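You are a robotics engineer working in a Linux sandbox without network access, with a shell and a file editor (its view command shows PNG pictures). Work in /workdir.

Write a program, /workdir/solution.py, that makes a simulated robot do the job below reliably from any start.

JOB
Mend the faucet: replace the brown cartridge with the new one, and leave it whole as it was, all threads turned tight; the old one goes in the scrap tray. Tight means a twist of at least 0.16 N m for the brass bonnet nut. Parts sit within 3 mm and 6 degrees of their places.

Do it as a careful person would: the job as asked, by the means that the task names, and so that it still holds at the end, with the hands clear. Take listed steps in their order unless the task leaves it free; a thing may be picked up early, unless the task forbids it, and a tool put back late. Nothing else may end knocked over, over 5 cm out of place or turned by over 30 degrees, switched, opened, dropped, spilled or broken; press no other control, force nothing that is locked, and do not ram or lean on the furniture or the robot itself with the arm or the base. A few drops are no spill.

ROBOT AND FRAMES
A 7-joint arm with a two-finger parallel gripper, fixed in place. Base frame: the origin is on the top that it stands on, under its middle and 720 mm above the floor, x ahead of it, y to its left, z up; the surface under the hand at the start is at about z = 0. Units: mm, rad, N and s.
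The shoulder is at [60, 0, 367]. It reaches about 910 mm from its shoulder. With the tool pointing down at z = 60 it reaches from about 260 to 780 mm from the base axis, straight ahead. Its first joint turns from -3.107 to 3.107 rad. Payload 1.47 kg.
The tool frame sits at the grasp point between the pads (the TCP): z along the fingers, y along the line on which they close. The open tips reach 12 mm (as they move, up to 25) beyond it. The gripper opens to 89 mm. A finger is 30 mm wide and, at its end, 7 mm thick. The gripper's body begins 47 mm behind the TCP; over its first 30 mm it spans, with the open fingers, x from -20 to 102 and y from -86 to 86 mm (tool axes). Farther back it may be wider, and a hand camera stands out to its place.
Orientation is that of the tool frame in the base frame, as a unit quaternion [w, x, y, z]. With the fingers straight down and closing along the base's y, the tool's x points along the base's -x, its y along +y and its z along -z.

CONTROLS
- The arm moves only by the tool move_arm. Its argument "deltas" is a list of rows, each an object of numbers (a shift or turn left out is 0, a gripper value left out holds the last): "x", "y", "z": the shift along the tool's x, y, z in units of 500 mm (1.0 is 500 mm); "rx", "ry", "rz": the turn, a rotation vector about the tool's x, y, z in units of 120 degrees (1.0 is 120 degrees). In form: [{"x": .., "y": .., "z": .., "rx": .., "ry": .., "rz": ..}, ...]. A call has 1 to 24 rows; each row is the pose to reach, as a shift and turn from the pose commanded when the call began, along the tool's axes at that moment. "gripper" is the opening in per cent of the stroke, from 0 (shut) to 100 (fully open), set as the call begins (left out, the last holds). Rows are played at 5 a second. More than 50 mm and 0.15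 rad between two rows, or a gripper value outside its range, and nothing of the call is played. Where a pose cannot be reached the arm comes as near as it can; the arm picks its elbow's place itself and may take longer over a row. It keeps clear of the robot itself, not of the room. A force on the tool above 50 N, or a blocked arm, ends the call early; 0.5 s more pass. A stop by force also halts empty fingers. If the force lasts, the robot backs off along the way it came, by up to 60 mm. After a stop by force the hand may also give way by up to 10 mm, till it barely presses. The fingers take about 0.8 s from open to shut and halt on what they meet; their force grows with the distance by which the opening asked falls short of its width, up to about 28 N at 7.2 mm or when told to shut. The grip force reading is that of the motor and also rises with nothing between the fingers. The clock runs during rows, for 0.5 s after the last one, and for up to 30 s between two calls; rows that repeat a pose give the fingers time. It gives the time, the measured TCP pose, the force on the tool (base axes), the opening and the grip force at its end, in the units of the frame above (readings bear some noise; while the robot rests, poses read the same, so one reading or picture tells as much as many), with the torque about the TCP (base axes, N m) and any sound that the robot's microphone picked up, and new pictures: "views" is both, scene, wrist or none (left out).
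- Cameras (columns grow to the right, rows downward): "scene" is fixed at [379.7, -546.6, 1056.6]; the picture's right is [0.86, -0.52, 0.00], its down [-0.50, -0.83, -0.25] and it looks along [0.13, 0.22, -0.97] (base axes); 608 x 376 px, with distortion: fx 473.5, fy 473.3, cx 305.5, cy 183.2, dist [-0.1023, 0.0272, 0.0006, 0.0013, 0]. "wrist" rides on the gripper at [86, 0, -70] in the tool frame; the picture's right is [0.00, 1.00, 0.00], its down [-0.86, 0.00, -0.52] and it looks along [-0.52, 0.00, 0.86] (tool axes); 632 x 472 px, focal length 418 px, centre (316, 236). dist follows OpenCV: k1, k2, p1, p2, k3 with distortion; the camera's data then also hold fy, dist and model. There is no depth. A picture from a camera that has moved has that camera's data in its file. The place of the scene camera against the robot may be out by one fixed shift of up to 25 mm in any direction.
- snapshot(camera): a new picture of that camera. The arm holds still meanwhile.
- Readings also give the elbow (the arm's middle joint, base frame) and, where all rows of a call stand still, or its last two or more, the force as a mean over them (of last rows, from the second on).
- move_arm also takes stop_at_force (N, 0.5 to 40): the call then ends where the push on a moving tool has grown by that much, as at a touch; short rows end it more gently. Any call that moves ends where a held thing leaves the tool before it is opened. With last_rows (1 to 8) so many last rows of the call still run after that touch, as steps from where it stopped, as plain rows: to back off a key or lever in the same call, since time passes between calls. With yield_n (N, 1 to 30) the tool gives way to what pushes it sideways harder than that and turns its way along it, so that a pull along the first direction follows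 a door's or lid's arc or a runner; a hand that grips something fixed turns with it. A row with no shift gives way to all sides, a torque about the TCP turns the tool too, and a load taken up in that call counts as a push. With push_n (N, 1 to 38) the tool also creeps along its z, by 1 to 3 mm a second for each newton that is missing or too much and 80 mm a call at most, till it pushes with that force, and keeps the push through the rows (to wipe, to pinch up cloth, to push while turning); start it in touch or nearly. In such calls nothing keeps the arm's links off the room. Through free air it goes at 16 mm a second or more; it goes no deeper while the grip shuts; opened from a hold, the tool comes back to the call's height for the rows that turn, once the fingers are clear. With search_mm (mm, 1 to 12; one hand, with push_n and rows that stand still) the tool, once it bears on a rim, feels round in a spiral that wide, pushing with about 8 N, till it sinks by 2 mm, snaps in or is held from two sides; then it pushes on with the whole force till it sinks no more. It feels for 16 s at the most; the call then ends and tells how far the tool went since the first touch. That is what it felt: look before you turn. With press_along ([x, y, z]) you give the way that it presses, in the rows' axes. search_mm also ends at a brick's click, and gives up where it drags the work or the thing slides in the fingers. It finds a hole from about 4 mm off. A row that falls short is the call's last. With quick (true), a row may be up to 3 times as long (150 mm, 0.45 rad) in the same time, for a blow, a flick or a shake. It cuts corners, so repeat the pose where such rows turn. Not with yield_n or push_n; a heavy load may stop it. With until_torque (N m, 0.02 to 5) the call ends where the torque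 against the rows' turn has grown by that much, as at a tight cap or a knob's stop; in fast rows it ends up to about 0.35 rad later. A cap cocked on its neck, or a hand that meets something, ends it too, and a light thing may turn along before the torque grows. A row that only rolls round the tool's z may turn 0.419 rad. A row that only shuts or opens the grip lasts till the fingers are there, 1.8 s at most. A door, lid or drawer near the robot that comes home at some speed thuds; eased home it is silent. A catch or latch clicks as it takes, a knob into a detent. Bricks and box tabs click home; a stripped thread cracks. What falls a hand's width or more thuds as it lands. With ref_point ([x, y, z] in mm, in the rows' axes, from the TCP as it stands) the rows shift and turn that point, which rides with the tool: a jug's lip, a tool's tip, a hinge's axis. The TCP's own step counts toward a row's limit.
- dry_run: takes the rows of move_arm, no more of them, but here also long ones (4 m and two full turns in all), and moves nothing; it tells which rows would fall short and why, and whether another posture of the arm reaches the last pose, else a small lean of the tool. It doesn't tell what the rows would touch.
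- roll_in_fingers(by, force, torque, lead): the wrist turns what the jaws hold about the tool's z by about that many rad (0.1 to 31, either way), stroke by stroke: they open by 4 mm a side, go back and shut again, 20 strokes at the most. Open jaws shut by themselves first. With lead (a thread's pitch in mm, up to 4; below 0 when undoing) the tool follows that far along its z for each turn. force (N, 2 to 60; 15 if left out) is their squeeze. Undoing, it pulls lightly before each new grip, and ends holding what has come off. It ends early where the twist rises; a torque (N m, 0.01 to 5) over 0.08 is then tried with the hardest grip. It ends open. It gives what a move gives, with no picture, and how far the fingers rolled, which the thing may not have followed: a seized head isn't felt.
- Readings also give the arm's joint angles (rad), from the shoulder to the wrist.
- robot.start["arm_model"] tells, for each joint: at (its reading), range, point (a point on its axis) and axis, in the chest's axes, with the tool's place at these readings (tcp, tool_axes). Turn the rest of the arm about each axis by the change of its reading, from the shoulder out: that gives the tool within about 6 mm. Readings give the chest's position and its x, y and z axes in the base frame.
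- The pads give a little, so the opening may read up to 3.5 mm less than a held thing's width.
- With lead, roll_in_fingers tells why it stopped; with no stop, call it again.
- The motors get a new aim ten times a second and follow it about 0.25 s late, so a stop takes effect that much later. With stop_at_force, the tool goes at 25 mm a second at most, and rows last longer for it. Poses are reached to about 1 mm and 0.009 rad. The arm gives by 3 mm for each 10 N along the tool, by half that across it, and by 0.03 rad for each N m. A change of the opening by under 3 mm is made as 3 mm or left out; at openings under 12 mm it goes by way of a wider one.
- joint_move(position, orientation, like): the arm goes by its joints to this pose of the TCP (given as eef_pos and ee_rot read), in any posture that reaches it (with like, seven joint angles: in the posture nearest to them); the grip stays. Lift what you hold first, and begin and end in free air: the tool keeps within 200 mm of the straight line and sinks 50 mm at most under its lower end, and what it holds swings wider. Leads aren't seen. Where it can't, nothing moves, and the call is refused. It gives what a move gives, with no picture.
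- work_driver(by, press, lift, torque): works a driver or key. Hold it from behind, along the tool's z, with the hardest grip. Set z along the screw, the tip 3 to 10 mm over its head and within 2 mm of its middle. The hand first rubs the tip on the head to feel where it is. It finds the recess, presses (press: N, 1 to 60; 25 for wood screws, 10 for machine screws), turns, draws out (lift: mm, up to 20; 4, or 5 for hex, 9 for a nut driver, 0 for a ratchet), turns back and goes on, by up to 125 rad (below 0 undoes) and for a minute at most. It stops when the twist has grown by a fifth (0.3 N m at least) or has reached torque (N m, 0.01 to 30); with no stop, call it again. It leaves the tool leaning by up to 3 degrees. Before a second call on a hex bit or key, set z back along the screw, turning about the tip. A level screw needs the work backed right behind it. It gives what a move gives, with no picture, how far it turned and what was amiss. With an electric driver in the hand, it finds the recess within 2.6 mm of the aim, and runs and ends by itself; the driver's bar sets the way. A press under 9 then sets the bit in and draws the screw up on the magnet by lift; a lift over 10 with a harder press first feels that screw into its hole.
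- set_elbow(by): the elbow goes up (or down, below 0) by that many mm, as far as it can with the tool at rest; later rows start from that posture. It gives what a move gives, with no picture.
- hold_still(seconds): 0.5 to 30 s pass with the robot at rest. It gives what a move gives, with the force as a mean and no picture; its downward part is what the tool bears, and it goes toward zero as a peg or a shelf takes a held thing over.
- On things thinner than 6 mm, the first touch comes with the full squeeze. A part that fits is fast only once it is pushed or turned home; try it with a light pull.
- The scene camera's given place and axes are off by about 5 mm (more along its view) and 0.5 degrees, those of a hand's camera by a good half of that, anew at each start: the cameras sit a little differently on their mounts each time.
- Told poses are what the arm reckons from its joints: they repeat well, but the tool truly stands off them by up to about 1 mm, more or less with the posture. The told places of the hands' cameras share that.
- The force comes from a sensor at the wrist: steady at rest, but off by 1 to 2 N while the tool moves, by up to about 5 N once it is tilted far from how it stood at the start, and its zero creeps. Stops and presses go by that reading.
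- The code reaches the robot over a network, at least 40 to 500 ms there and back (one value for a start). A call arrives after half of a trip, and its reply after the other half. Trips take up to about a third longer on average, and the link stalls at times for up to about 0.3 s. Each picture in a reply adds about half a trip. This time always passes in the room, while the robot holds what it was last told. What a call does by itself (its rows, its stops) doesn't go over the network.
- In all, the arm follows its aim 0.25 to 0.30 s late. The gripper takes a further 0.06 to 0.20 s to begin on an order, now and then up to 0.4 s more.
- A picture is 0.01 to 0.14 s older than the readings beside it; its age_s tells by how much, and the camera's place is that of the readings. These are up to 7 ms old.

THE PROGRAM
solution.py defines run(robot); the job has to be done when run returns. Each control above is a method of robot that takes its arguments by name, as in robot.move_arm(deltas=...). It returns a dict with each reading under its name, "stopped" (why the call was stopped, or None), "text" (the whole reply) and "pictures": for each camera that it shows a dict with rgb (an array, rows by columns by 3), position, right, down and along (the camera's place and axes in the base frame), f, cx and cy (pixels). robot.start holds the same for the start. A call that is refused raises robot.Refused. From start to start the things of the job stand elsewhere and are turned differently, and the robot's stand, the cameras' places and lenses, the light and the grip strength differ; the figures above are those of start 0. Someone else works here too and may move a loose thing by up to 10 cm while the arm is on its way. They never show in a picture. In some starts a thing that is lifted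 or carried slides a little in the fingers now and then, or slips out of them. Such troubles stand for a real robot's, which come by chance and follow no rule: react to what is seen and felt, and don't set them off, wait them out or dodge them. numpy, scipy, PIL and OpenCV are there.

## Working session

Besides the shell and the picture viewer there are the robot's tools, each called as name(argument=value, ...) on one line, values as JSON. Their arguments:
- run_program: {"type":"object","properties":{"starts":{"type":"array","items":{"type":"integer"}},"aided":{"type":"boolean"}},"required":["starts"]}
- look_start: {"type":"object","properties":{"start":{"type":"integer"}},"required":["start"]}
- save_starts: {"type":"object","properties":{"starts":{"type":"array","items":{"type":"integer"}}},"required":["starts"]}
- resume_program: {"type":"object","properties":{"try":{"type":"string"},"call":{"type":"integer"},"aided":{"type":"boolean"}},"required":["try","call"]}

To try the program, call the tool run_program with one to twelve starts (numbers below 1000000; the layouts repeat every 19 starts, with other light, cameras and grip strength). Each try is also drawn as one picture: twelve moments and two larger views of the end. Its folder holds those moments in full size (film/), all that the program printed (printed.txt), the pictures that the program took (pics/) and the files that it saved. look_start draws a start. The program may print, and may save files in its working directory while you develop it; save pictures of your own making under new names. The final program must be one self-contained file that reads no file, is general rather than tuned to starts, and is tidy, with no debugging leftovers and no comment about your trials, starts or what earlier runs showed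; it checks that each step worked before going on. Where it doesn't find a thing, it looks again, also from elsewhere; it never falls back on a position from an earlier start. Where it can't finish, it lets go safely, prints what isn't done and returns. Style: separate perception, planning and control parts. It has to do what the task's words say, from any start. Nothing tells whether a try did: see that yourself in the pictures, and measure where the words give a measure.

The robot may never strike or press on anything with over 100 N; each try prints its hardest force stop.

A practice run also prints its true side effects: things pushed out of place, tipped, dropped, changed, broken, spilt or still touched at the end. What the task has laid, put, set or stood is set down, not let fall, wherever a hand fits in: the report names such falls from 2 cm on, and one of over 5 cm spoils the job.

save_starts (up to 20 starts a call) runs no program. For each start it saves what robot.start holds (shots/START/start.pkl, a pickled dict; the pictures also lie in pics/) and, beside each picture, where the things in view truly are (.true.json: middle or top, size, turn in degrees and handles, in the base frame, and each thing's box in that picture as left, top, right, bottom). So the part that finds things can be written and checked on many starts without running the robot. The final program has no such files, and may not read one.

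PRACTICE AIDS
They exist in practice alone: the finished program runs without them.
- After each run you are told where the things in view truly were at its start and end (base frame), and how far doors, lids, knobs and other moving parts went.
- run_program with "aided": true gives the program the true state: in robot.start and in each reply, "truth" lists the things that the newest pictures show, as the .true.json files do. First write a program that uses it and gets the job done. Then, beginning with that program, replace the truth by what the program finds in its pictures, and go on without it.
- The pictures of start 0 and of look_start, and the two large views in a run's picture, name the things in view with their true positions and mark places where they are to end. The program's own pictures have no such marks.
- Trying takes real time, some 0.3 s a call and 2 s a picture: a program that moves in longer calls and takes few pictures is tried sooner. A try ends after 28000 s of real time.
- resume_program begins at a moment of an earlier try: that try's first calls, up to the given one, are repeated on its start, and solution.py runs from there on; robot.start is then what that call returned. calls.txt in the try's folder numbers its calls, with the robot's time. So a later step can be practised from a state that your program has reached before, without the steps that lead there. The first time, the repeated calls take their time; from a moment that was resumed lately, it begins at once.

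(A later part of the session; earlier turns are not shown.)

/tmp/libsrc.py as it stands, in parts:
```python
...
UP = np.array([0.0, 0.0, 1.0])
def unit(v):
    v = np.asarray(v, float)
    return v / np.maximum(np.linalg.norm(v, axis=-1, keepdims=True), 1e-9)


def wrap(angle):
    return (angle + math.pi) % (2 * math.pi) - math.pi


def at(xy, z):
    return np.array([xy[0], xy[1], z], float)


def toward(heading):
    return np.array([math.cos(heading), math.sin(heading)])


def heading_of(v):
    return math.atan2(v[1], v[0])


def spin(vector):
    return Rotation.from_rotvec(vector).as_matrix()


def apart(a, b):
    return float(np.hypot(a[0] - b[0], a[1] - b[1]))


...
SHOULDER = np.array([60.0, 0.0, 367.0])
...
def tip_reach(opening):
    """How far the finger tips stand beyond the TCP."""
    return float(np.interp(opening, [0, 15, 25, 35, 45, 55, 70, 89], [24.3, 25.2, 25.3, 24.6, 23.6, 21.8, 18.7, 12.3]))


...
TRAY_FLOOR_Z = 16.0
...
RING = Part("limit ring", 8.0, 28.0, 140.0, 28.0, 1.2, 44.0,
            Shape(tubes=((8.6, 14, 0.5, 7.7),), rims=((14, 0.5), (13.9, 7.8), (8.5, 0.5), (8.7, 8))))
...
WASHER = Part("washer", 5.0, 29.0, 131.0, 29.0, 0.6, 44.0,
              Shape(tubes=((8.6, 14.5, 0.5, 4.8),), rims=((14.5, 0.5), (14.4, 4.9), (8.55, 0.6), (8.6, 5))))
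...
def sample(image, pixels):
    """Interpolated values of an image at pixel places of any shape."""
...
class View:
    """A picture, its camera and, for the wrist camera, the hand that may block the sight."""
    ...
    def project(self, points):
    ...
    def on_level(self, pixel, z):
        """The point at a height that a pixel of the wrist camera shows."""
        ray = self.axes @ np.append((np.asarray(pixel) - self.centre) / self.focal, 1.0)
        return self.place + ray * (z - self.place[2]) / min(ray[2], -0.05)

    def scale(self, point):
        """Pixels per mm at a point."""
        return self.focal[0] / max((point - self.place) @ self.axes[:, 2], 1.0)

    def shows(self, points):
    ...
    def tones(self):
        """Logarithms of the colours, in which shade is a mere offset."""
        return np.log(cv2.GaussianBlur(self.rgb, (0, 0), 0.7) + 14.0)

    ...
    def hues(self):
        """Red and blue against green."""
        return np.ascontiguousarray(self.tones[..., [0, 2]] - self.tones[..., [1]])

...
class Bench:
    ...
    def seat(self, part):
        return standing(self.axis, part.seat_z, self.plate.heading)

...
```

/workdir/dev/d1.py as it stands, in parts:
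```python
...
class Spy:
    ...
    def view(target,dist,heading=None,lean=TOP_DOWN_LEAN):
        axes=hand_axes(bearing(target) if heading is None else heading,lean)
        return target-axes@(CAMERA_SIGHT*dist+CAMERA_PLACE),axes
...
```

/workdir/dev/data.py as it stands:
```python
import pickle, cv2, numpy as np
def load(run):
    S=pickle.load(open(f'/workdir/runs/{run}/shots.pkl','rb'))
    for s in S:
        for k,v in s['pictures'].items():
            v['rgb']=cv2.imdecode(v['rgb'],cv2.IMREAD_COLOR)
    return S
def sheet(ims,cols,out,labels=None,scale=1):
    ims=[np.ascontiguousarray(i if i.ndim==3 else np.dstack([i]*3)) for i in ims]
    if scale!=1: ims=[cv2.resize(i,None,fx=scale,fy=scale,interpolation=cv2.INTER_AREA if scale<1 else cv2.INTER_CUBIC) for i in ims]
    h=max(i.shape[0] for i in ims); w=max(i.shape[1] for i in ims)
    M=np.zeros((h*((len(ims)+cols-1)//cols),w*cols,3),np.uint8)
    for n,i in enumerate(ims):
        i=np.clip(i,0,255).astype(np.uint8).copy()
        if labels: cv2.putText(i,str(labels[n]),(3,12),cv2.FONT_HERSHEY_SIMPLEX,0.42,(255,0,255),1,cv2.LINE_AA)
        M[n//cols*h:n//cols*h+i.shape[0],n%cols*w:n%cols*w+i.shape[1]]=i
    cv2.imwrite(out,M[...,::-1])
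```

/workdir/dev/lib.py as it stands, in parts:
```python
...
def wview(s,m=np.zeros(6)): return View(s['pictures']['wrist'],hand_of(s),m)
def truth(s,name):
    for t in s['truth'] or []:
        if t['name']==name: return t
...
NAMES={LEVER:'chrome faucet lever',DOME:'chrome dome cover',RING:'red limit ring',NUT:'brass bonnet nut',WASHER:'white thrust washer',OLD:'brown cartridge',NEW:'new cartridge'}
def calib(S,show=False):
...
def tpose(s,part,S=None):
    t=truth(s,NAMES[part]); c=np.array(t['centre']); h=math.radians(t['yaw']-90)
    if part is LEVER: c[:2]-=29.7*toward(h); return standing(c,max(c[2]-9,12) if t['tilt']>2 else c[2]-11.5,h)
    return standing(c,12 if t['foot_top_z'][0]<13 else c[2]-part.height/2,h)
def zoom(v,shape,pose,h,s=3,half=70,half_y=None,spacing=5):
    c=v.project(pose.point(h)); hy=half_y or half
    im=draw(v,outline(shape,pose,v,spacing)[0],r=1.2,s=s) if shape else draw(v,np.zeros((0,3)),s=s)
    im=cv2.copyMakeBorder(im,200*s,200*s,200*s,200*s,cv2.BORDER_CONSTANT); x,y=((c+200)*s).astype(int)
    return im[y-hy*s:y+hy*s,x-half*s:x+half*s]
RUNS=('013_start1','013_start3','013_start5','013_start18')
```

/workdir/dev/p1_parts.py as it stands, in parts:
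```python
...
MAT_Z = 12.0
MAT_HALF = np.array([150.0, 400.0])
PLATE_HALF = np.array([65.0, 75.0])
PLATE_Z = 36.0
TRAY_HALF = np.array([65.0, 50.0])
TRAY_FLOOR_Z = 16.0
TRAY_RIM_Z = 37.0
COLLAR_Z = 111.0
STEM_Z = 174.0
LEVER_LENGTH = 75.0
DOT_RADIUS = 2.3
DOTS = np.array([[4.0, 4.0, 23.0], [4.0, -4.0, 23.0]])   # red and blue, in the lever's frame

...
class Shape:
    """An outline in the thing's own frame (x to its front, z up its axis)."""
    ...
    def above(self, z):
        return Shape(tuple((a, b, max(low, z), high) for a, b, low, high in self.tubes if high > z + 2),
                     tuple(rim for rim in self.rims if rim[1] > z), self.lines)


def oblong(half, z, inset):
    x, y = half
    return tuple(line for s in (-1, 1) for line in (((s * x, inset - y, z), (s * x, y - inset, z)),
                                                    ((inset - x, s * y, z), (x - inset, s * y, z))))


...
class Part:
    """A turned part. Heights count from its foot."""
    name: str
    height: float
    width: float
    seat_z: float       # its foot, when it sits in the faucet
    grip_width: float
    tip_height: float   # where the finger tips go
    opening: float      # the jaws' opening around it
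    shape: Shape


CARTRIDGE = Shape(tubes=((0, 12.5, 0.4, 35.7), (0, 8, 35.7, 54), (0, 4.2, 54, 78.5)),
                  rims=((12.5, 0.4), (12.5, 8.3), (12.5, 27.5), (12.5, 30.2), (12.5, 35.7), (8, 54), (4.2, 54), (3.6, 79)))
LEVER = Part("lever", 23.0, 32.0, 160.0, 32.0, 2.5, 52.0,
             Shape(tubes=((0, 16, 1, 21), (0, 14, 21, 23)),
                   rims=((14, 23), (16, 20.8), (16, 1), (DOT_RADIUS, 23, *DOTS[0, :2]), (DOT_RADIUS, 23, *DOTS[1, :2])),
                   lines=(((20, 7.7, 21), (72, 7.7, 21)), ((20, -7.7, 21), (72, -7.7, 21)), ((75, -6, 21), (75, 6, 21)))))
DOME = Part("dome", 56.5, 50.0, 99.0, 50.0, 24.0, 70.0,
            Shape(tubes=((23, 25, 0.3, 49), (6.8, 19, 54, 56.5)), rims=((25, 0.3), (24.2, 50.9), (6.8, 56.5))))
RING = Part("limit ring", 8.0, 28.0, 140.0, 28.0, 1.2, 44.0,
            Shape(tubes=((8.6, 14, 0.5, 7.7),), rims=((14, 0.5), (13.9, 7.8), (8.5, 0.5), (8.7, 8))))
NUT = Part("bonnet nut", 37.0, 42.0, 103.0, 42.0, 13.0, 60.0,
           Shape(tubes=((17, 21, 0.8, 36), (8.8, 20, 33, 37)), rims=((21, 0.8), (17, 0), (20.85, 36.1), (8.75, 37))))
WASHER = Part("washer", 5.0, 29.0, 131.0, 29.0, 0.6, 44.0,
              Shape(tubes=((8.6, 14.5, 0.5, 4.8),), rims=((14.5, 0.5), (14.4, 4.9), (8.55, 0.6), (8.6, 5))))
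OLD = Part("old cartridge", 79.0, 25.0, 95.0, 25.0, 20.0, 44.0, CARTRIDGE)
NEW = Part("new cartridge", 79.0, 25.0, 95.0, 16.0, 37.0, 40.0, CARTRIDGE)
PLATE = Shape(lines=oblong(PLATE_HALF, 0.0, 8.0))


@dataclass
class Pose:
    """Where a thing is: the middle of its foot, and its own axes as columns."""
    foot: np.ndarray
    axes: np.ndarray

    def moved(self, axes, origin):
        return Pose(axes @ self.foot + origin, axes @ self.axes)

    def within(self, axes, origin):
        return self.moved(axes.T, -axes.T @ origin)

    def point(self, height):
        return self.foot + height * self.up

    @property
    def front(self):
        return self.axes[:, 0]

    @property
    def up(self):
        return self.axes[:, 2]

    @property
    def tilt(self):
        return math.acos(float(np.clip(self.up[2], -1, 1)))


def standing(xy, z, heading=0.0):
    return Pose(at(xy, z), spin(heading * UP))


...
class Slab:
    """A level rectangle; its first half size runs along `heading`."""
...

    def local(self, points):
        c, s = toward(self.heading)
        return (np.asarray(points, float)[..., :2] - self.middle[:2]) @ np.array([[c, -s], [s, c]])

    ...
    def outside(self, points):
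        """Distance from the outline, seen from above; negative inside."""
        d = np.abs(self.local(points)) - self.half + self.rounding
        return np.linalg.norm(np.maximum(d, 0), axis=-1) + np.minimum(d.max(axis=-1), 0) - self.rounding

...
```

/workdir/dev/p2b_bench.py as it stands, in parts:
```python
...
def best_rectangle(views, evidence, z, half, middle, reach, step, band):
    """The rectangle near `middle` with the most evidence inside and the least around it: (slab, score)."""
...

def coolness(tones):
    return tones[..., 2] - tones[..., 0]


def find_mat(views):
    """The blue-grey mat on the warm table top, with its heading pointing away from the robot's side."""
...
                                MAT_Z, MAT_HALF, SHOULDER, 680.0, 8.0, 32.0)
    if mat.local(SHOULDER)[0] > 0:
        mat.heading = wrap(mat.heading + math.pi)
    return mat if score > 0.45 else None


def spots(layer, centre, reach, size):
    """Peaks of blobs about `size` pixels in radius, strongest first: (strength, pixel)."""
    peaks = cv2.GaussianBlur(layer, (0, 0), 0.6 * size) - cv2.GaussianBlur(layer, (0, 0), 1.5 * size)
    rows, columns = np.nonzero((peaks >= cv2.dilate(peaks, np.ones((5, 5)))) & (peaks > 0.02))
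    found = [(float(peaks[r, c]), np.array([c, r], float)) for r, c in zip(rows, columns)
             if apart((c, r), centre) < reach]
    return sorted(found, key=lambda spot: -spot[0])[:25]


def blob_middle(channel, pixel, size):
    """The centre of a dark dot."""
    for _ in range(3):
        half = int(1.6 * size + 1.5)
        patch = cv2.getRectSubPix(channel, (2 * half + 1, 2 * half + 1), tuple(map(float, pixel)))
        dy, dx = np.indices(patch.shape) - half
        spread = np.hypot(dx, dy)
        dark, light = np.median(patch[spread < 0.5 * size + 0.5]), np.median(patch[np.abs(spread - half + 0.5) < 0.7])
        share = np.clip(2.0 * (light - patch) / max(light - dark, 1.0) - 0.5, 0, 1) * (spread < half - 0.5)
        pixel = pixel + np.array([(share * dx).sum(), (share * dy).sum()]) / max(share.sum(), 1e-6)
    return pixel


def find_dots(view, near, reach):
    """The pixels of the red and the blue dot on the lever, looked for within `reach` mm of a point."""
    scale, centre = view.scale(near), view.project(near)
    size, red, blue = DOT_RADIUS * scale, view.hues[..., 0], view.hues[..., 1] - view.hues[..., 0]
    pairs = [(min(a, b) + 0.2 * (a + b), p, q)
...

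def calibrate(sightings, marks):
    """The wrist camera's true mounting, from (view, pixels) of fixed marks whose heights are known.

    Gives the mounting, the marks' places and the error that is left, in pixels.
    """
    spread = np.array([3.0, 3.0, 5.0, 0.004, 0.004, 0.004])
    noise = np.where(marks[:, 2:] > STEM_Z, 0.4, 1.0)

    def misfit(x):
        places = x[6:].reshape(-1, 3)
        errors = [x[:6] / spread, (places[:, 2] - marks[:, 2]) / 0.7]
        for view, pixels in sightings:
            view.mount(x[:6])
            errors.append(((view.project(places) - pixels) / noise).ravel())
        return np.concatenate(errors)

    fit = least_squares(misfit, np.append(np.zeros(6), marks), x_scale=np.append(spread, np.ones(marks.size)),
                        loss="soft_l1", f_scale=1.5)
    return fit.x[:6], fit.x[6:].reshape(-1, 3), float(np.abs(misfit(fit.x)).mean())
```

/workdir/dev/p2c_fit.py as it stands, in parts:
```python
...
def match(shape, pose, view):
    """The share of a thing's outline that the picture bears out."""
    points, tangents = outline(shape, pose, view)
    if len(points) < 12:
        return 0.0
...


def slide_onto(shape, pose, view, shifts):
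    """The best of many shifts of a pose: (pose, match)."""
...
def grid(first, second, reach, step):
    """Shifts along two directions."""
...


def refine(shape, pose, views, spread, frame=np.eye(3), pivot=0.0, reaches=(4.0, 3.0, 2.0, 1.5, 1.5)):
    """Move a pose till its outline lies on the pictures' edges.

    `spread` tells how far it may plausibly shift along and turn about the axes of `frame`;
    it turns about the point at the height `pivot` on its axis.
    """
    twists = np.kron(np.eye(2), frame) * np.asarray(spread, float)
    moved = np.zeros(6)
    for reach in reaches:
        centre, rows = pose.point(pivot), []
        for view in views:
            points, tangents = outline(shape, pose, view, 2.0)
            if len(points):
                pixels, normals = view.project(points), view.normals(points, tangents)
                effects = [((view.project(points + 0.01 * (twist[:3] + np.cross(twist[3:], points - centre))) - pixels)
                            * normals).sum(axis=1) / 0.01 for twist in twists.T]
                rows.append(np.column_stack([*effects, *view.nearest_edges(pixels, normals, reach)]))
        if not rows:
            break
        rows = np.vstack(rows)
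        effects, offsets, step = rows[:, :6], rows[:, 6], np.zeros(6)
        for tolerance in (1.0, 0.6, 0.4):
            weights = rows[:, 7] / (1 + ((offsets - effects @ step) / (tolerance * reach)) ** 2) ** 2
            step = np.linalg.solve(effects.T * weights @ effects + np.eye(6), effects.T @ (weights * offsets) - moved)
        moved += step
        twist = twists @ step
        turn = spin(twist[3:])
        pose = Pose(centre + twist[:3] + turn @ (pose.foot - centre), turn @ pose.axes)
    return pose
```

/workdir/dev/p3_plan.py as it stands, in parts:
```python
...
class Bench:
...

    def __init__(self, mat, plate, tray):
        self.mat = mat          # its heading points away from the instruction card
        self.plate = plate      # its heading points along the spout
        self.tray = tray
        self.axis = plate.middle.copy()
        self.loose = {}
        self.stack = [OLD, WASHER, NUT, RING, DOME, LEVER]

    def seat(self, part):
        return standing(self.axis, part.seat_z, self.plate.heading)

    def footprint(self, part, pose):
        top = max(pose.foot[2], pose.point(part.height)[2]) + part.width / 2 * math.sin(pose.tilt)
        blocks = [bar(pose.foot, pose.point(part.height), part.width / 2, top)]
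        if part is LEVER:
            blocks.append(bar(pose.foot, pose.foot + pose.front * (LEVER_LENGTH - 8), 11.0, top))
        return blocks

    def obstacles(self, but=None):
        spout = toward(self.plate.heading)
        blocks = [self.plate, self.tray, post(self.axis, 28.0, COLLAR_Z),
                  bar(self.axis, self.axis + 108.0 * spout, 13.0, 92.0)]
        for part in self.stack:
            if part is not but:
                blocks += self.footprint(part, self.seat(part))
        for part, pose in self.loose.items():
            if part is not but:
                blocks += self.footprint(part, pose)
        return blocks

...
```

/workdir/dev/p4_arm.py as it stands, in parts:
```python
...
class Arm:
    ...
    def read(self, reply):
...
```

```bash
cd /workdir/dev; git init -q . 2>/dev/null; python3 - <<'EOF'
s=open('p2b_bench.py').read()
a=s.index('def coolness'); b=s.index('def spots')
s=s[:a]+'''def coolness(tones):
    return tones[..., 2] - tones[..., 0]


def yellowness(tones):
    return tones[..., 1] - tones[..., 2]


def find_mat(views, near=SHOULDER, reach=680.0, step=8.0):
    """The blue-grey mat on the warm table top, with its heading pointing away from the robot's side."""
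    warm = np.percentile([coolness(view.tones) for view in views], 20)
    mat, score = best_rectangle(views, lambda tones: (coolness(tones) - warm - 0.26) / 0.1,
                                MAT_Z, MAT_HALF, near, reach, step, 32.0)
    if score < 0.45:
        return None
    if mat.local(SHOULDER)[0] > 0:
        mat.heading = wrap(mat.heading + math.pi)
    pose = refine(MAT, mat.pose, views, [4, 4, 0, 0, 0, 0.02], reaches=(8.0, 6.0, 4.0))
    return mat.at_pose(pose)


def find_tray(views, near, reach):
    tray, score = best_rectangle(views, lambda tones: (yellowness(tones) - 0.75) / 0.15,
                                 TRAY_RIM_Z - 4.0, TRAY_HALF, near, reach, 3.0, 15.0)
    tray.top = TRAY_RIM_Z
    return tray if score > 0.55 else None


def find_plate(views, mat):
    """The marble plate, which is paler than the mat. Its heading may be out by half a turn."""
    points = np.array([at(mat.place(spot[:2]), MAT_Z) for spot in grid([1, 0, 0], [0, 1, 0], MAT_HALF - 30.0, 20.0)])
    shade = np.median(np.concatenate([sample(view.tones, view.project(points))[view.shows(points), 0] for view in views]))
    plate, score = best_rectangle(
        views, lambda tones: np.minimum(tones[..., 0] - shade - 0.35, 0.6 - yellowness(tones)) / 0.1,
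        PLATE_Z, PLATE_HALF, mat.middle, 400.0, 3.0, 15.0)
    return plate if score > 0.4 and mat.outside(plate.middle) < 0 else None


def plate_outline(pose, view):
    """The plate's upper edges, but for those whose side shows as a narrow, confusing strip."""
    eye = (view.place - pose.foot) @ pose.axes
    middles = np.mean(PLATE.lines, axis=1)
    over = (unit(middles) @ eye - np.linalg.norm(middles, axis=1)) / eye[2]
    return Shape(lines=tuple(line for line, slant in zip(PLATE.lines, over) if not 0.0 < slant < 0.2))


def follow_plate(view, plate, reach=7.0):
    """The plate's exact place near a known one, or None if it is not there."""
    shape = plate_outline(plate.pose, view)
    pose, _ = slide_onto(shape, plate.pose, view, level_grid(reach, 0.7))
    pose = refine(shape, pose, [view], [2, 2, 0, 0, 0, 0.03])
    return plate.at_pose(pose) if match(shape, pose, view) > 0.4 else None


'''+s[b:]
a=s.index('def calibrate')
s=s[:a]+'''def sight_marks(view, plate):
    """The pixels of the lever's dots and of the plate's corners, or None if they are not all made out."""
    dots = find_dots(view, at(plate.middle, DOTS_Z), 30.0)
    shape = plate_outline(plate.pose, view)
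    pose, _ = slide_onto(shape, plate.pose, view, level_grid(12.0, 0.8))
    pose = refine(PLATE, pose, [view], [10, 10, 15, 0.02, 0.02, 0.05], reaches=(6.0, 4.0, 3.0, 2.0, 1.5, 1.5))
    if dots is None or match(PLATE, pose, view) < 0.4:
        return None
    return np.vstack([dots, view.project(PLATE_CORNERS @ pose.axes.T + pose.foot)])


'''+s[a:]
open('p2b_bench.py','w').write(s)

s=open('p1_parts.py').read()
s=s.replace("PLATE = Shape(lines=oblong(PLATE_HALF, 0.0, 8.0))\n","""PLATE = Shape(lines=oblong(PLATE_HALF, 0.0, 8.0))
MAT = Shape(lines=oblong(MAT_HALF - 5.0, 0.0, 10.0))
""")
s=s.replace("PLATE_Z = 36.0\n","PLATE_CORNERS = np.array([[x, y, 0.0] for x in (-65.0, 65.0) for y in (-75.0, 75.0)])\nPLATE_Z = 36.0\n")
s=s.replace("DOT_RADIUS = 2.3\n","DOTS_Z = 182.8\nDOT_RADIUS = 2.3\n")
s=s.replace('''    def local(self, points):''','''    @property
    def pose(self):
        return standing(self.middle, self.top, self.heading)

    def at_pose(self, pose):
        return Slab(pose.foot[:2].copy(), heading_of(pose.front), self.half, self.top, self.rounding)

    def local(self, points):''')
s=s.replace('''    opening: float      # the jaws' opening around it
''','''    opening: float      # the jaws' opening around it
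    colour: str
''')
for a,b in (('2.5, 52.0,','2.5, 52.0, "plain",'),('24.0, 70.0,','24.0, 70.0, "plain",'),('1.2, 44.0,','1.2, 44.0, "red",'),('13.0, 60.0,','13.0, 60.0, "brass",'),('0.6, 44.0,','0.6, 44.0, "plain",'),('95.0, 25.0, 20.0, 44.0,','95.4, 25.0, 20.0, 44.0, "plain",'),('95.0, 16.0, 37.0, 40.0,','95.4, 16.0, 37.0, 40.0, "blue",')):
    assert a in s; s=s.replace(a,b)
s=s.replace('STEM_Z = 174.0','STEM_Z = 174.4')
open('p1_parts.py','w').write(s)
s=open('p2c_fit.py').read()
s=s.replace('''def refine(''','''def level_grid(reach, step):
    return grid([1, 0, 0], [0, 1, 0], reach, step)


def refine(''')
open('p2c_fit.py','w').write(s)
EOF
cat > p2d_parts.py <<'EOF'


# ======================================================================================
# Perception: the parts
# ======================================================================================

def colour_masks(hues):
    red, blue = hues[..., 0], hues[..., 1]
    return {"red": (red > 0.42) & (red > -0.9 * blue), "brass": (blue < -0.5) & (red < -0.9 * blue), "blue": blue - red > 0.62}


def has_colour(part, pose, view):
    """Whether the picture has the part's colour where the part would be."""
    angles = np.arange(12) * math.pi / 6
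    points = np.array([at((inner + outer) / 2 * toward(angle), z) for inner, outer, low, high in part.shape.tubes[:2]
                       for z in np.linspace(low, high, 5)[1:4] for angle in angles]) @ pose.axes.T + pose.foot
    shares = {name: mask.mean() for name, mask in colour_masks(sample(view.hues, view.project(points))).items()}
    if part.colour != "plain":
        return shares[part.colour] > 0.3
    return shares["red"] < 0.3 and shares["blue"] < 0.3 and (part is OLD or shares["brass"] < 0.5)


def find_resting(part, guess, view, reach=8.0):
    """A part near the pose in which it was last known to rest, or None."""
    turns = (0.0, -0.06, 0.06, -0.12, 0.12) if part is LEVER or guess.tilt > 1.0 else (0.0,)
    shifts = level_grid(reach, 1.2 / view.scale(guess.foot))
    pose, _ = max((slide_onto(part.shape, Pose(guess.foot, spin(turn * UP) @ guess.axes), view, shifts) for turn in turns),
                  key=lambda found: found[1])
    pose = refine(part.shape, pose, [view], [2, 2, 0, 0, 0, 0.05 * (len(turns) > 1)])
    return pose if match(part.shape, pose, view) > 0.55 and has_colour(part, pose, view) else None


def find_on_axis(part, seat, view, rise, sway):
    """A part on the faucet's axis, at most `rise` above its seat and `sway` beside it: (pose, match)."""
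    shifts = level_grid(sway, 0.5)[:, None] + np.arange(0.0, rise + 0.1, 0.5)[:, None] * UP
    shape = CARTRIDGE.above(COLLAR_Z + 2.0 - seat.foot[2]) if part.shape is CARTRIDGE else part.shape
    pose, _ = slide_onto(shape, seat, view, shifts.reshape(-1, 3))
    side, up = (2.0 * (sway > 0), 2.0 * (rise > 0))
    lever = 0.05 * (part is LEVER)
    pose = refine(shape, pose, [view], [side, side, up, lever / 5, lever, lever], seat.axes, pivot=0.5 * part.height)
    return pose, match(shape, pose, view) * has_colour(part, pose, view)


def find_stem(seat, view, hidden_below):
    """The seated cartridge, which may lean in its socket, from what shows of it above a height."""
    shape = CARTRIDGE.above(hidden_below - seat.foot[2])
    pose, _ = slide_onto(shape, seat, view, level_grid(6.0, 0.5))
    top = refine(shape, pose, [view], [2, 2, 0, 0, 0, 0], reaches=(3.0, 2.0)).point(60.0)
    lean = spin(np.cross(UP, top - seat.point(60.0)) / 60.0)
    pose = refine(shape, Pose(seat.foot, lean @ seat.axes), [view], [1, 1, 0, 0.004, 0.004, 0], pivot=60.0)
    return pose if match(shape, pose, view) > 0.45 else None


def centre_in_hand(part, pose, view):
    """A part that was just gripped at a known height."""
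    shifts = grid(view.hand[1][:, 1], np.cross(view.hand[1][:, 1], UP), (1.5, 4.0), 0.3)
    pose, _ = slide_onto(part.shape, pose, view, shifts)
    pose = refine(part.shape, pose, [view], [1, 1, 0, 0, 0, 0.03 * (part is LEVER)], reaches=(3.0, 2.0, 1.5, 1.5))
    return pose, match(part.shape, pose, view)


def follow_in_hand(part, pose, view):
    """A held part that may have slid down or swung between the pads: (pose, match)."""
    place, axes, opening = view.hand
    pivot = float(np.clip((place + (tip_reach(opening) - 8.0) * axes[:, 2] - pose.foot) @ pose.up, 0, part.height))
    slides = np.arange(-4.0, part.height - part.tip_height + 4.0, 0.4)[:, None] * -UP
    tries = []
    for swing in np.arange(-0.36, 0.361, 0.04):
        turn = spin(swing * axes[:, 1])
        swung = Pose(pose.point(pivot) + turn @ (pose.foot - pose.point(pivot)), turn @ pose.axes)
        found, score = slide_onto(part.shape, swung, view, slides)
        tries.append((score - 0.15 * abs(swing), found))
    frame = np.column_stack([np.cross(axes[:, 1], UP), axes[:, 1], UP])
    found = refine(part.shape, max(tries, key=lambda pair: pair[0])[1], [view], [0.02, 0.1, 3, 0, 0.05, 0], frame, pivot)
    same, other = match(part.shape, pose, view), match(part.shape, found, view)
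    return (pose, same) if same > other - 0.06 else (found, other)


def resting_poses(part, xy, floor):
    """The ways in which a part can lie on a level surface, with its middle over `xy`."""
    middle, turns = part.height / 2 * UP, np.arange(0.0, 2 * math.pi, 0.15)
    if part is LEVER:
        upright = [spin(turn * UP) @ spin([roll, 0, 0]) for turn in turns for roll in (0, math.pi, math.pi / 2, -math.pi / 2)]
    else:
        upright = [np.eye(3)] + [spin([math.pi, 0, 0])] * (part in (NUT, DOME))
        upright += [spin(turn * UP) @ spin([0, math.pi / 2, 0]) for turn in turns]
    return [Pose(at(xy, floor + (part.height if abs(axes[2, 2]) > 0.5 else part.width) / 2) - axes @ middle, axes)
            for axes in upright]


def likely_places(part, view):
    """Pixels where there are edges in all directions and, for a coloured part, its colour."""
    size = 0.3 * part.width * view.scale(view.on_level(view.centre, MAT_Z))
    clutter = cv2.GaussianBlur(np.linalg.norm(view.grain, axis=2), (0, 0), size)
    clutter -= np.linalg.norm(cv2.GaussianBlur(view.grain, (0, 0), size), axis=2)
    if part.colour != "plain":
        clutter *= np.sqrt(cv2.GaussianBlur(colour_masks(view.hues)[part.colour].astype(np.float32), (0, 0), size))
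    window = np.ones((2 * int(1.5 * size) + 1,) * 2)
    rows, columns = np.nonzero((clutter >= cv2.dilate(clutter, window)) & (clutter > 0.04))
    return [np.array([c, r], float) for r, c in sorted(zip(rows, columns), key=lambda cell: -clutter[cell])]


def search(part, view, bench):
    """A part anywhere in a picture, standing or fallen; None if it is not seen."""
    found = []
    places = [view.on_level(pixel, MAT_Z + 0.4 * part.height) for pixel in likely_places(part, view)]
    for place in [place for place in places if bench.may_lie_at(part, place)][:8]:
        shifts = level_grid(8.0 + 0.25 * part.height, 1.5 / view.scale(place))
        tries = [slide_onto(part.shape, pose, view, shifts) for pose in resting_poses(part, place, bench.floor(place))]
        for pose, _ in sorted(tries, key=lambda pair: -pair[1])[:4]:
            pose = refine(part.shape, pose, [view], [3, 3, 0, 0, 0, 0.1], pivot=part.height / 2)
            if has_colour(part, pose, view) and bench.may_lie_at(part, pose.point(part.height / 2)):
                found.append((match(part.shape, pose, view), pose))
    score, pose = max(found, key=lambda pair: pair[0], default=(0.0, None))
    return pose if score > 0.55 else None
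EOF
cat > t10.py <<'EOF'
from lib import *
import time
ims=[]
for run in RUNS+('012_start3',):
    S=load(run); t0=time.time(); V=[wview(s) for s in S[1:4]]
    mat0=find_mat([View(S[0]['pictures']['scene'])]); mat=find_mat(V,mat0.middle,90,4.)
    b=[truth(s,'faucet parts board') for s in S[:6] if truth(s,'faucet parts board')][0]
    tray=find_tray(V,mat.middle,420); plate=find_plate(V,mat); t=truth(S[0],'scrap tray'); d=truth(S[0],'chrome dome cover')
    print(run,'mat0',mat0.middle-b['centre'][:2],'mat',mat.middle-b['centre'][:2],round(math.degrees(mat.heading)-b['yaw'],1),'tray',tray.middle-t['top'][:2],round(math.degrees(tray.heading)-t['yaw']),'plate',plate.middle-d['centre'][:2],round(math.degrees(plate.heading)-d['yaw']),round(time.time()-t0,1))
    print('   marks',[sight_marks(wview(s),plate) is not None for s in S[3:8]])
EOF
python3 t10.py
```

```text
013_start1 mat0 [-15.18   7.91] mat [0.42 2.66] -89.9 tray [-0.47  4.97] -1 plate [ 0.83 -0.06] 90 1.1
   marks [True, True, True, True, True]
013_start3 mat0 [ 2.56 -0.55] mat [ 1.75 -0.3 ] -90.2 tray [1.09 2.58] -1 plate [ 1.02 -0.14] 88 0.9
   marks [True, True, True, True, True]Traceback (most recent call last):
  File "/workdir/dev/t10.py", line 6, in <module>
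    mat0=find_mat([View(S[0]['pictures']['scene'])]); mat=find_mat(V,mat0.middle,90,4.)
                                                                     ^^^^^^^^^^^
AttributeError: 'NoneType' object has no attribute 'middle'
```

```bash
cd /workdir/dev; python3 - <<'EOF'
s=open('p2b_bench.py').read()
a=s.index('    warm = np.percentile'); b=s.index('    if score < 0.45')
s=s[:a]+'''    tries = [best_rectangle(views, lambda tones: (coolness(tones) - limit) / 0.1, MAT_Z, MAT_HALF, near, reach, step, 32.0)
             for limit in (-0.3, -0.2, -0.1, 0.0, 0.1)]
    mat, score = max(tries, key=lambda pair: pair[1])
'''+s[b:]
open('p2b_bench.py','w').write(s)
EOF
python3 t10.py; cat > t1.py <<'EOF'
from lib import *
for i in range(19):
    s=pickle.load(open(f'/workdir/shots/{i}/start.pkl','rb'))
    v=View(s['pictures']['scene']); mat=find_mat([v])
    print(i,[round(best_rectangle([v], lambda t: (coolness(t) - l) / 0.1, MAT_Z, MAT_HALF, SHOULDER, 680, 8., 32.0)[1],2) for l in (-.3,-.2,-.1,0,.1)],mat and mat.local(SHOULDER))
EOF
python3 t1.py
```

```text
013_start1 mat0 [-15.22   7.95] mat [0.42 2.66] -89.9 tray [-0.47  4.97] -1 plate [ 0.83 -0.06] 90 2.0
   marks [True, True, True, True, True]
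013_start3 mat0 [ 2.56 -0.55] mat [ 1.73 -0.32] -90.2 tray [1.07 2.56] -1 plate [ 1.   -0.16] 88 1.7
   marks [True, True, True, True, True]
013_start5 mat0 [ 17.54 -12.06] mat [1.27 2.2 ] -89.8 tray [-1.56  2.72] -2 plate [1.46 1.3 ] 91 1.6
   marks [True, True, True, True, True]
013_start18 mat0 [ -3.33 -44.31] mat [-0.18 -0.12] -91.2 tray [-0.52 -0.17] -1 plate [-3.79 -0.09] -90 1.6
   marks [True, True, True, False, False]
012_start3 mat0 [ 2.56 -0.55] mat [ 1.75 -0.3 ] -90.2 tray [0.25 0.24] -3 plate [ 1.02 -0.15] 88 1.5
   marks [True, True, True, True, True]
0 [0.72, 0.84, 0.8, 0.73, 0.36] [-294.35 -384.58]
1 [0.49, 0.75, 0.75, 0.71, 0.56] [-293.17 -386.76]
2 [0.71, 0.89, 0.81, 0.74, 0.42] [-300.25 -383.28]
3 [0.76, 0.77, 0.72, 0.38, 0.18] [-336.5 -428.4]
4 [0.64, 0.79, 0.77, 0.62, 0.26] [-289.94 -398.64]
5 [0.26, 0.56, 0.65, 0.58, 0.46] [-364.44 -428.83]
6 [0.44, 0.66, 0.73, 0.63, 0.43] [-340.69 -411.53]
7 [0.6, 0.71, 0.75, 0.6, 0.23] [-331.21 -390.07]
8 [0.75, 0.82, 0.77, 0.54, 0.18] [-353.92 -413.24]
9 [0.34, 0.72, 0.81, 0.78, 0.55] [-299.7  -405.77]
10 [0.28, 0.37, 0.56, 0.61, 0.48] [-327.57 -428.33]
11 [0.52, 0.79, 0.78, 0.71, 0.39] [-292.54 -347.46]
12 [0.76, 0.75, 0.71, 0.37, 0.18] [-327.99 -426.29]
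13 [0.75, 0.82, 0.78, 0.66, 0.28] [-283.96 -390.01]
14 [0.84, 0.81, 0.73, 0.36, 0.18] [-327.18 -414.1 ]
15 [0.52, 0.79, 0.81, 0.78, 0.48] [-302.07 -414.78]
16 [0.45, 0.84, 0.83, 0.78, 0.55] [-374.61 -371.44]
17 [0.65, 0.69, 0.65, 0.44, 0.17] [-318.02 -398.36]
18 [0.46, 0.68, 0.7, 0.62, 0.4] [-269.76 -409.6 ]
```

```bash
cd /workdir/dev; python3 - <<'EOF'
s=open('p3_plan.py').read()
a=s.index('    def __init__(self, mat, plate, tray):'); b=s.index('    def footprint')
s=s[:a]+'''    def __init__(self, mat, plate, tray):
        self.mat = mat          # its heading points away from the instruction card
        self.plate = plate      # its heading points along the spout
        self.tray = tray
        self.axis_on_plate = np.zeros(2)
        self.loose = {}
        self.stack = [OLD, WASHER, NUT, RING, DOME, LEVER]

    @property
    def axis(self):
        return self.plate.place(self.axis_on_plate)

    def seat(self, part):
        return standing(self.axis, part.seat_z, self.plate.heading)

    def floor(self, xy):
        """The height of the surface at a place."""
        for slab, z in ((self.plate, PLATE_Z), (self.tray, TRAY_FLOOR_Z), (self.mat, MAT_Z)):
            if slab.outside(xy) < 0:
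                return z
        return 0.0

    def may_lie_at(self, part, point):
        """Whether a place is on the table, in front of the card and not taken by another thing."""
        others = [block for other, pose in self.loose.items() if other is not part for block in self.footprint(other, pose)]
        return (self.mat.outside(point) < 110.0 and self.mat.local(point)[0] > -MAT_HALF[0] - 20.0
                and apart(point, self.axis) > 30.0 and all(block.outside(point) > 0 for block in others))

'''+s[b:]
open('p3_plan.py','w').write(s)
s=open('p2b_bench.py').read().replace('level_grid(12.0, 0.8)','level_grid(15.0, 0.8)'); open('p2b_bench.py','w').write(s)
EOF
cat > t11.py <<'EOF'
from lib import *
import time
for run in RUNS:
    S=load(run); m=calib(S); h=math.radians(truth(S[0],'faucet body')['yaw']-90)
    plate=Slab(calib.axis[:2],h,PLATE_HALF,PLATE_Z); held=None; print('==',run); out={}
    for s in S[7:]:
        k,_,name=s['tag'].partition(' '); part=[p for p in NAMES if p.name==name][0]; v=wview(s,m); atf=apart(s['eef_pos'],plate.middle)<8; txt=k[:3]
        t=truth(s,NAMES[part])
        if atf and k!='grip':
            q=follow_plate(v,plate); txt+=' P'+(str(plate.local(q.middle).round(1)) if q else 'None')
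        if atf and k in('hover','fitted'):
            p,sc=find_on_axis(part,standing(plate.middle,part.seat_z,h),v,0,3); txt+=f' {plate.local(p.foot).round(1)} {sc:.2f}'
            p2,sc=find_on_axis(part,standing(plate.middle,part.seat_z,h),v,12,0); txt+=f' z{p2.foot[2]-part.seat_z:.1f} {sc:.2f}'
            if part is LEVER: txt+=f' tilt {math.degrees(p.tilt):.1f} yaw {math.degrees(wrap(heading_of(p.front)-h)):.1f}'
        elif k in('put','hover') and part is not OLD:
            g=tpose(s,part); g.foot[2]=12; g.foot[:2]+=[3,-2]; p=find_resting(part,g,v); txt+=' None' if p is None else f' {match(part.shape,p,v):.2f}'
        if k=='grip':
            p,sc=centre_in_hand(part,p,v); held=p.within(*v.hand[1::-1]); txt+=f' {held.foot.round(1)} {sc:.2f}'
        if k in('lift','carry','bring'):
            p0=held.moved(*v.hand[1::-1]); p,sc=follow_in_hand(part,p0,v); txt+=f' {sc:.2f}'+('' if p is p0 else f' SLID {(p.foot-p0.foot).round(1)} {math.degrees(p.tilt):.0f}')
        out.setdefault(name,[]).append(txt)
    for n,l in out.items(): print(n[:6],*l,sep='|')
EOF
python3 t11.py | tr -s ' '
```

```text
== 013_start1
lever|hov P[-0.4 0.2] [-0.7 0.1] 0.65 z-0.2 0.66 tilt 4.9 yaw 0.0|gri [-0.1 0.9 27.6] 0.72|lif P[-0.4 0.2] 0.66|car 0.64|put 0.79|hov 0.79|gri [ 0.2 0.8 27.2] 0.76|bri P[-0.2 0.2] 0.62 SLID [-0.2 0.8 -0.7] 5|fit P[0. 0.2] [ 0.7 -1.2] 0.67 z-0.6 0.33 tilt 4.7 yaw 0.1
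dome|hov P[-0.2 0.2] [ 1. -0.2] 0.49 z0.6 0.53|gri [ 0.7 0.5 47.5] 0.43|lif P[-0.2 0.1] 0.60 SLID [-0.2 0.2 0.4] 0|car 0.71 SLID [-0.4 0.3 0.7] 1|put 0.82|hov 0.87|gri [ 0.3 0.9 47.1] 0.67|bri P[-0.2 0.2] 0.55|fit P[-0.1 0. ] [-1. 0.3] 0.61 z2.1 0.60|fit P[-0.3 0.1] [-0.2 0.1] 0.46 z0.3 0.46
limit |hov P[-0.2 -0.2] [ 0.1 -0.2] 0.75 z-0.2 0.75|gri [ 1.7 0.6 26.3] 0.49|lif P[-0.2 0.1] 0.64|car 0.76|put 0.95|hov 0.95|gri [ 1.9 1. 25.8] 0.80|bri P[-0.2 0.4] 0.71|fit P[-0.4 -0.1] [ 0.6 -0.1] 0.66 z-1.0 0.65
bonnet|hov P[ 0.1 -0.1] [ 0.4 -0.1] 0.74 z-0.9 0.75|gri [ 0.9 0.6 37.1] 0.71|lif P[0.2 0. ] 0.58 SLID [-0.3 0.1 0.8] 0|car 0.77|put 0.94|hov 0.96|gri [ 0.3 0.9 36.2] 0.93|bri P[0.3 0.3] 0.77|fit P[-0.3 -0.2] [-0.1 -0.1] 0.74 z0.0 0.74
washer|hov P[-0.2 0.1] [-0.8 -0.2] 0.41 z1.3 0.41|gri [-0.2 0.7 26.3] 0.37|lif P[0. 0.] 0.66|car 0.71 SLID [ 0. -0.2 1.4] 1|put 0.95|hov 0.95|gri [-0.4 0.6 25.7] 0.79|bri P[-0.1 0.1] 0.62|fit P[0.1 0.3] [ 2.6 -1.5] 0.40 z-0.7 0.17
old ca|hov P[-0.2 -0. ] [-0.7 -0.1] 0.65 z1.5 0.61|gri [-0.1 0.7 45.2] 0.51|lif P[-0. 0.] 0.52|car 0.56|put
new ca|hov 0.78|gri [-1.5 0.8 62. ] 0.67|bri P[-0.2 0.3] 0.68 SLID [ 0.2 -0.2 -1. ] 0|fit P[0. 0.1] [1.7 0.4] 0.69 z-0.9 0.56
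== 013_start3Traceback (most recent call last):
  File "/workdir/dev/t11.py", line 18, in <module>
    p,sc=centre_in_hand(part,p,v); held=p.within(*v.hand[1::-1]); txt+=f' {held.foot.round(1)} {sc:.2f}'
         ~~~~~~~~~~~~~~^^^^^^^^^^
  File "/tmp/libsrc.py", line 666, in centre_in_hand
    pose, _ = slide_onto(part.shape, pose, view, shifts)
              ~~~~~~~~~~^^^^^^^^^^^^^^^^^^^^^^^^^^^^^^^^
  File "/tmp/libsrc.py", line 564, in slide_onto
    points, tangents = outline(shape, pose, view, 4.0)
                       ~~~~~~~^^^^^^^^^^^^^^^^^^^^^^^^
  File "/tmp/libsrc.py", line 516, in outline
    eye = (view.place - pose.foot) @ pose.axes
                        ^^^^^^^^^
AttributeError: 'NoneType' object has no attribute 'foot'
```

```bash
cd /workdir/dev; python3 - <<'EOF'
s=open('t11.py').read()
s=s.replace("txt+=' None' if p is None else f' {match(part.shape,p,v):.2f}'","""txt+=' None' if p is None else f' {match(part.shape,p,v):.2f}'
            if p is None:
                p=slide_onto(part.shape,g,v,level_grid(8,.5))[0]; txt+=f' {match(part.shape,p,v):.2f} {has_colour(part,p,v)}'; ims.append(zoom(v,part.shape,p,30,3,80))""")
s=s.replace("import time","ims=[]")+"if ims: sheet(ims,4,'/tmp/a.png')\n"
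open('t11.py','w').write(s)
EOF
python3 t11.py | tr -s ' ' | tail -n +9
```

```text
== 013_start3
lever|hov P[-2.9 0.2] [-0.2 0.4] 0.57 z-0.6 0.55 tilt 3.2 yaw 0.1|gri [-0.3 -0.5 27.2] 0.60|lif P[-0.4 0.1] 0.64 SLID [0.3 0.2 0.8] 5|car 0.67|put 0.79|hov 0.81|gri [-1.1 0. 28.1] 0.69|bri P[-3.1 0.2] 0.55|fit P[-2.7 0.4] [-3.8 -1.4] 0.54 z5.9 0.15 tilt 3.8 yaw -1.1
dome|hov P[-0.1 0. ] [-0.6 -0.2] 0.49 z0.9 0.50|gri [-0.5 -0.4 46.5] 0.29|lif P[-0.2 0.1] 0.48 SLID [-0.4 -0.9 0.2] 2|car 0.53 SLID [ 0. -1.2 0. ] 2|put 0.88|hov 0.86|gri [ 1.7 -0.4 46.4] 0.68|bri P[-3.2 0.4] 0.57 SLID [ 0.2 -0.4 0.6] 0|fit P[-3. 0.2] [-2.6 0.5] 0.36 z13.4 0.42|fit P[-2.8 0.4] [-1.7 0.7] 0.51 z4.8 0.49
limit |hov P[-0.2 0.2] [0.2 0.4] 0.75 z-0.5 0.74|gri [ 0.1 -0.4 26.4] 0.49|lif P[-0.3 0.1] 0.68|car 0.83 SLID [-0.2 -0.1 0.8] 0|put 0.95|hov 0.95|gri [ 0.3 -0.2 27. ] 0.82|bri P[-3.3 0.3] 0.72|fit P[-3.4 0. ] [-1.9 -1.3] 0.66 z4.3 0.55
bonnet|hov P[-0.3 -0.1] [0.2 0.1] 0.72 z-0.3 0.72|gri [ 0.2 -0.7 36.6] 0.71|lif P[-0.1 -0.1] 0.73 SLID [0.7 0.2 0.7] 0|car 0.84|put 0.94|hov 0.94|gri [-0.6 -0.6 36.9] 0.79|bri P[-1.8 -0.7] 0.85 SLID [0. 0.3 1.2] 1|fit P[-3.1 0.4] [-2.6 0.5] 0.74 z5.8 0.62
washer|hov P[-0.5 0.1] [0.1 0.2] 0.48 z0.1 0.46|gri [-0.8 -0.2 25.5] 0.36|lif P[-0.8 0.2] 0.59 SLID [0.1 0. 0.4] 1|car 0.74|put 0.95|hov 0.95|gri [ 0.1 -0.4 25.9] 0.80|bri P[-1.4 -0.6] 0.58|fit P[-1.7 -0.6] [-1.4 -1.2] 0.44 z-0.5 0.32
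old ca|hov P[-0.2 -0. ] [-0.1 0.3] 0.62 z0.0 0.60|gri [-1.2 -0.2 44.8] 0.52|lif P[-1.9 -0.8] 0.55|car 0.68 SLID [ 0. -0.5 -0.9] 1|put
new ca|hov None 0.85 False|gri [-13.4 0.5 34.1] 0.72|car 0.78 SLID [ 0.4 -0.2 0.8] 0|put None 0.82 False|hov 0.75|gri [-0.2 -0.5 62.4] 0.75|bri P[-2.1 -1. ] 0.65|fit P[-1.9 -1. ] [ 0.3 -0.2] 0.73 z-0.4 0.73
== 013_start5
lever|hov P[-0.1 -0. ] [-0.6 0.3] 0.57 z-0.4 0.57 tilt 4.9 yaw 0.2|gri [-1. -0.9 27.4] 0.65|lif P[ 0.2 -0.1] 0.67 SLID [-0. -0.1 -0.4] 5|car 0.74 SLID [-0.3 0. -0.7] 5|put 0.84|hov 0.82|gri [ 1.3 -0.3 28.2] 0.71|bri P[-0.1 -0.3] 0.51 SLID [-0.1 -0.2 0.7] 1|fit P[0.3 0. ] [0.5 0.9] 0.53 z-0.9 0.35 tilt 3.5 yaw 0.0
dome|hov P[ 0.2 -0.2] [-0. -0.] 0.53 z0.3 0.53|gri [-1. -0.9 46.6] 0.40|lif P[-0.1 -0.1] 0.61|car 0.63 SLID [-0.3 -0.4 -0.8] 1|put 0.83|hov 0.83|gri [ 1.2 -0.6 46.8] 0.74|bri P[-0.3 -0.5] 0.57 SLID [0.1 0. 0.5] 0|fit P[-0. -0.2] [-1.8 -0.3] 0.53 z2.2 0.55|fit P[ 0.1 -0.2] [ 0.4 -0. ] 0.47 z0.5 0.44
limit |hov P[-0.2 -0.2] [-0. -0.] 0.68 z0.1 0.68|gri [-0. -0.7 26.8] 0.51|lif P[ 0.2 -0.2] 0.73|car 0.79|put 0.95|hov 0.95|gri [ 1.6 -0.1 25.8] 0.86|bri P[-0. -0.2] 0.67 SLID [-0.2 -0.3 0.7] 2|fit P[-0.1 -0.4] [ 0.1 -0.9] 0.69 z-0.1 0.65
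bonnet|hov P[ 0.2 -0.4] [ 0.3 -0.1] 0.71 z-0.6 0.71|gri [ 0.2 -0.5 37.1] 0.73|lif P[-0.1 0.1] 0.77 SLID [0.5 0.3 0.5] 1|car 0.90 SLID [ 0.3 -0.1 -0.3] 0|put 0.93|hov 0.93|gri [-0.1 -1.1 36.4] 0.90|bri P[ 0.3 -0.6] 0.71|fit P[-0.1 -0.3] [0. 0.] 0.73 z-0.1 0.73
washer|hov P[ 0.1 -0.3] [ 0.5 -0.6] 0.44 z-0.6 0.43|gri [-0.2 -0.7 25.7] 0.29|lif P[ 0.1 -0.3] 0.57|car 0.77 SLID [-0.2 0. -1. ] 1|put 0.95|hov 0.94|gri [ 0.6 -0.7 25. ] 0.82|bri P[ 0.1 -0.2] 0.54 SLID [-0.1 -0.1 0.8] 2|fit P[ 0. -0.4] [-0.3 -0.4] 0.47 z0.8 0.46
old ca|hov P[-0. -0.4] [-0.5 -0.7] 0.63 z1.3 0.48|gri [-1.2 -0.7 44.7] 0.45|lif P[-0.2 -0.4] 0.53|car 0.52 SLID [-0.2 -0.4 -1.1] 1|put
new ca|hov 0.72|gri [-10.9 0.1 36.3] 0.65|car 0.67|put 0.75|hov 0.75|gri [ 0.6 -0.5 62.2] 0.67|bri P[-0.1 -0.7] 0.61|fit P[ 0. -0.4] [0.1 0.6] 0.75 z-0.0 0.67
== 013_start18
lever|hov P[ 0.5 -0.2] [0.3 0.3] 0.58 z-1.3 0.45 tilt 4.1 yaw -0.4|gri [ 1.1 -0.4 27.5] 0.60|lif P[ 0.3 -0.3] 0.50|car 0.44 SLID [ 0.2 -1.5 0.3] 12|put 0.80|hov 0.80|gri [ 0.9 0. 26.8] 0.71|bri P[ 0.5 -0.3] 0.52 SLID [-0.2 0.4 -0.1] 1|fit P[ 1.3 -0.2] [2. 0.3] 0.59 z-1.2 0.40 tilt 2.9 yaw -0.2
dome|hov P[ 0.6 -0.4] [ 1.6 -0.2] 0.50 z-0.2 0.48|gri [-1.5 -0.5 47.5] 0.32|lif P[ 0.8 -0.4] 0.40 SLID [ 1.2 1.1 -0.9] 3|car 0.61 SLID [ 0.5 0.4 -1.6] 1|put 0.79|hov 0.79|gri [-0.3 -0.7 46.4] 0.55|bri P[ 0.4 -0.2] 0.45 SLID [ 0.2 -0.1 -0.5] 0|fit P[ 0.4 -0.1] [0.9 0.4] 0.50 z-0.6 0.46|fit P[0.1 0.1] [0.7 0.3] 0.48 z-0.8 0.43
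limit |hov P[0.4 0. ] [0.6 0.5] 0.74 z-1.0 0.72|gri [ 0.1 -0.7 26.8] 0.51|lif P[ 0.2 -0.3] 0.75 SLID [0.2 0.2 0.7] 2|car 0.75|put 0.95|hov 0.95|gri [ 0.8 -0.1 26.2] 0.81|bri P[0.8 0.1] 0.68|fit P[ 0.5 -0.3] [ 1.2 -0. ] 0.68 z-1.9 0.67
bonnet|hov P[ 0.5 -0.3] [0.7 0.4] 0.77 z-1.5 0.76|gri [ 0.7 -0.5 37. ] 0.65|lif P[1.9 0.1] 0.54 SLID [-0.2 0.3 0.3] 1|car 0.83 SLID [ 0.1 -0.1 -0.9] 0|put 0.93|hov 0.93|gri [ 1.3 -0.7 36.6] 0.79|bri P[ 0.9 -0.1] 0.67|fit P[ 0.1 -0.2] [0.2 0.3] 0.73 z-0.7 0.73
washer|hov P[ 0.2 -0. ] [0.5 0.6] 0.47 z-0.9 0.44|gri [ 0.5 -0.5 25.3] 0.32|lif P[ 1. -0.3] 0.58|car 0.73|put 0.94|hov 0.93|gri [ 1. -0.6 25.9] 0.75|bri P[0.9 0.2] 0.57|fit P[ 0.8 -0. ] [0.6 2.8] 0.34 z12.8 0.09
old ca|hov P[0.5 0.1] [0.1 0.5] 0.62 z-0.1 0.59|gri [-0.2 -0.8 44.5] 0.46|lif P[0.8 0.7] 0.54|car 0.65 SLID [ 0.3 -0.3 -0. ] 0|put
new ca|hov 0.81|gri [-11.4 0.2 36.6] 0.67|car 0.75 SLID [-0.3 -0.1 -7.9] 1|put 0.81|hov 0.73|gri [-0.6 0. 62. ] 0.76|bri P[0.7 0. ] 0.67|fit P[ 1. -0.3] [ 1.9 -0.2] 0.72 z-2.7 0.72
```

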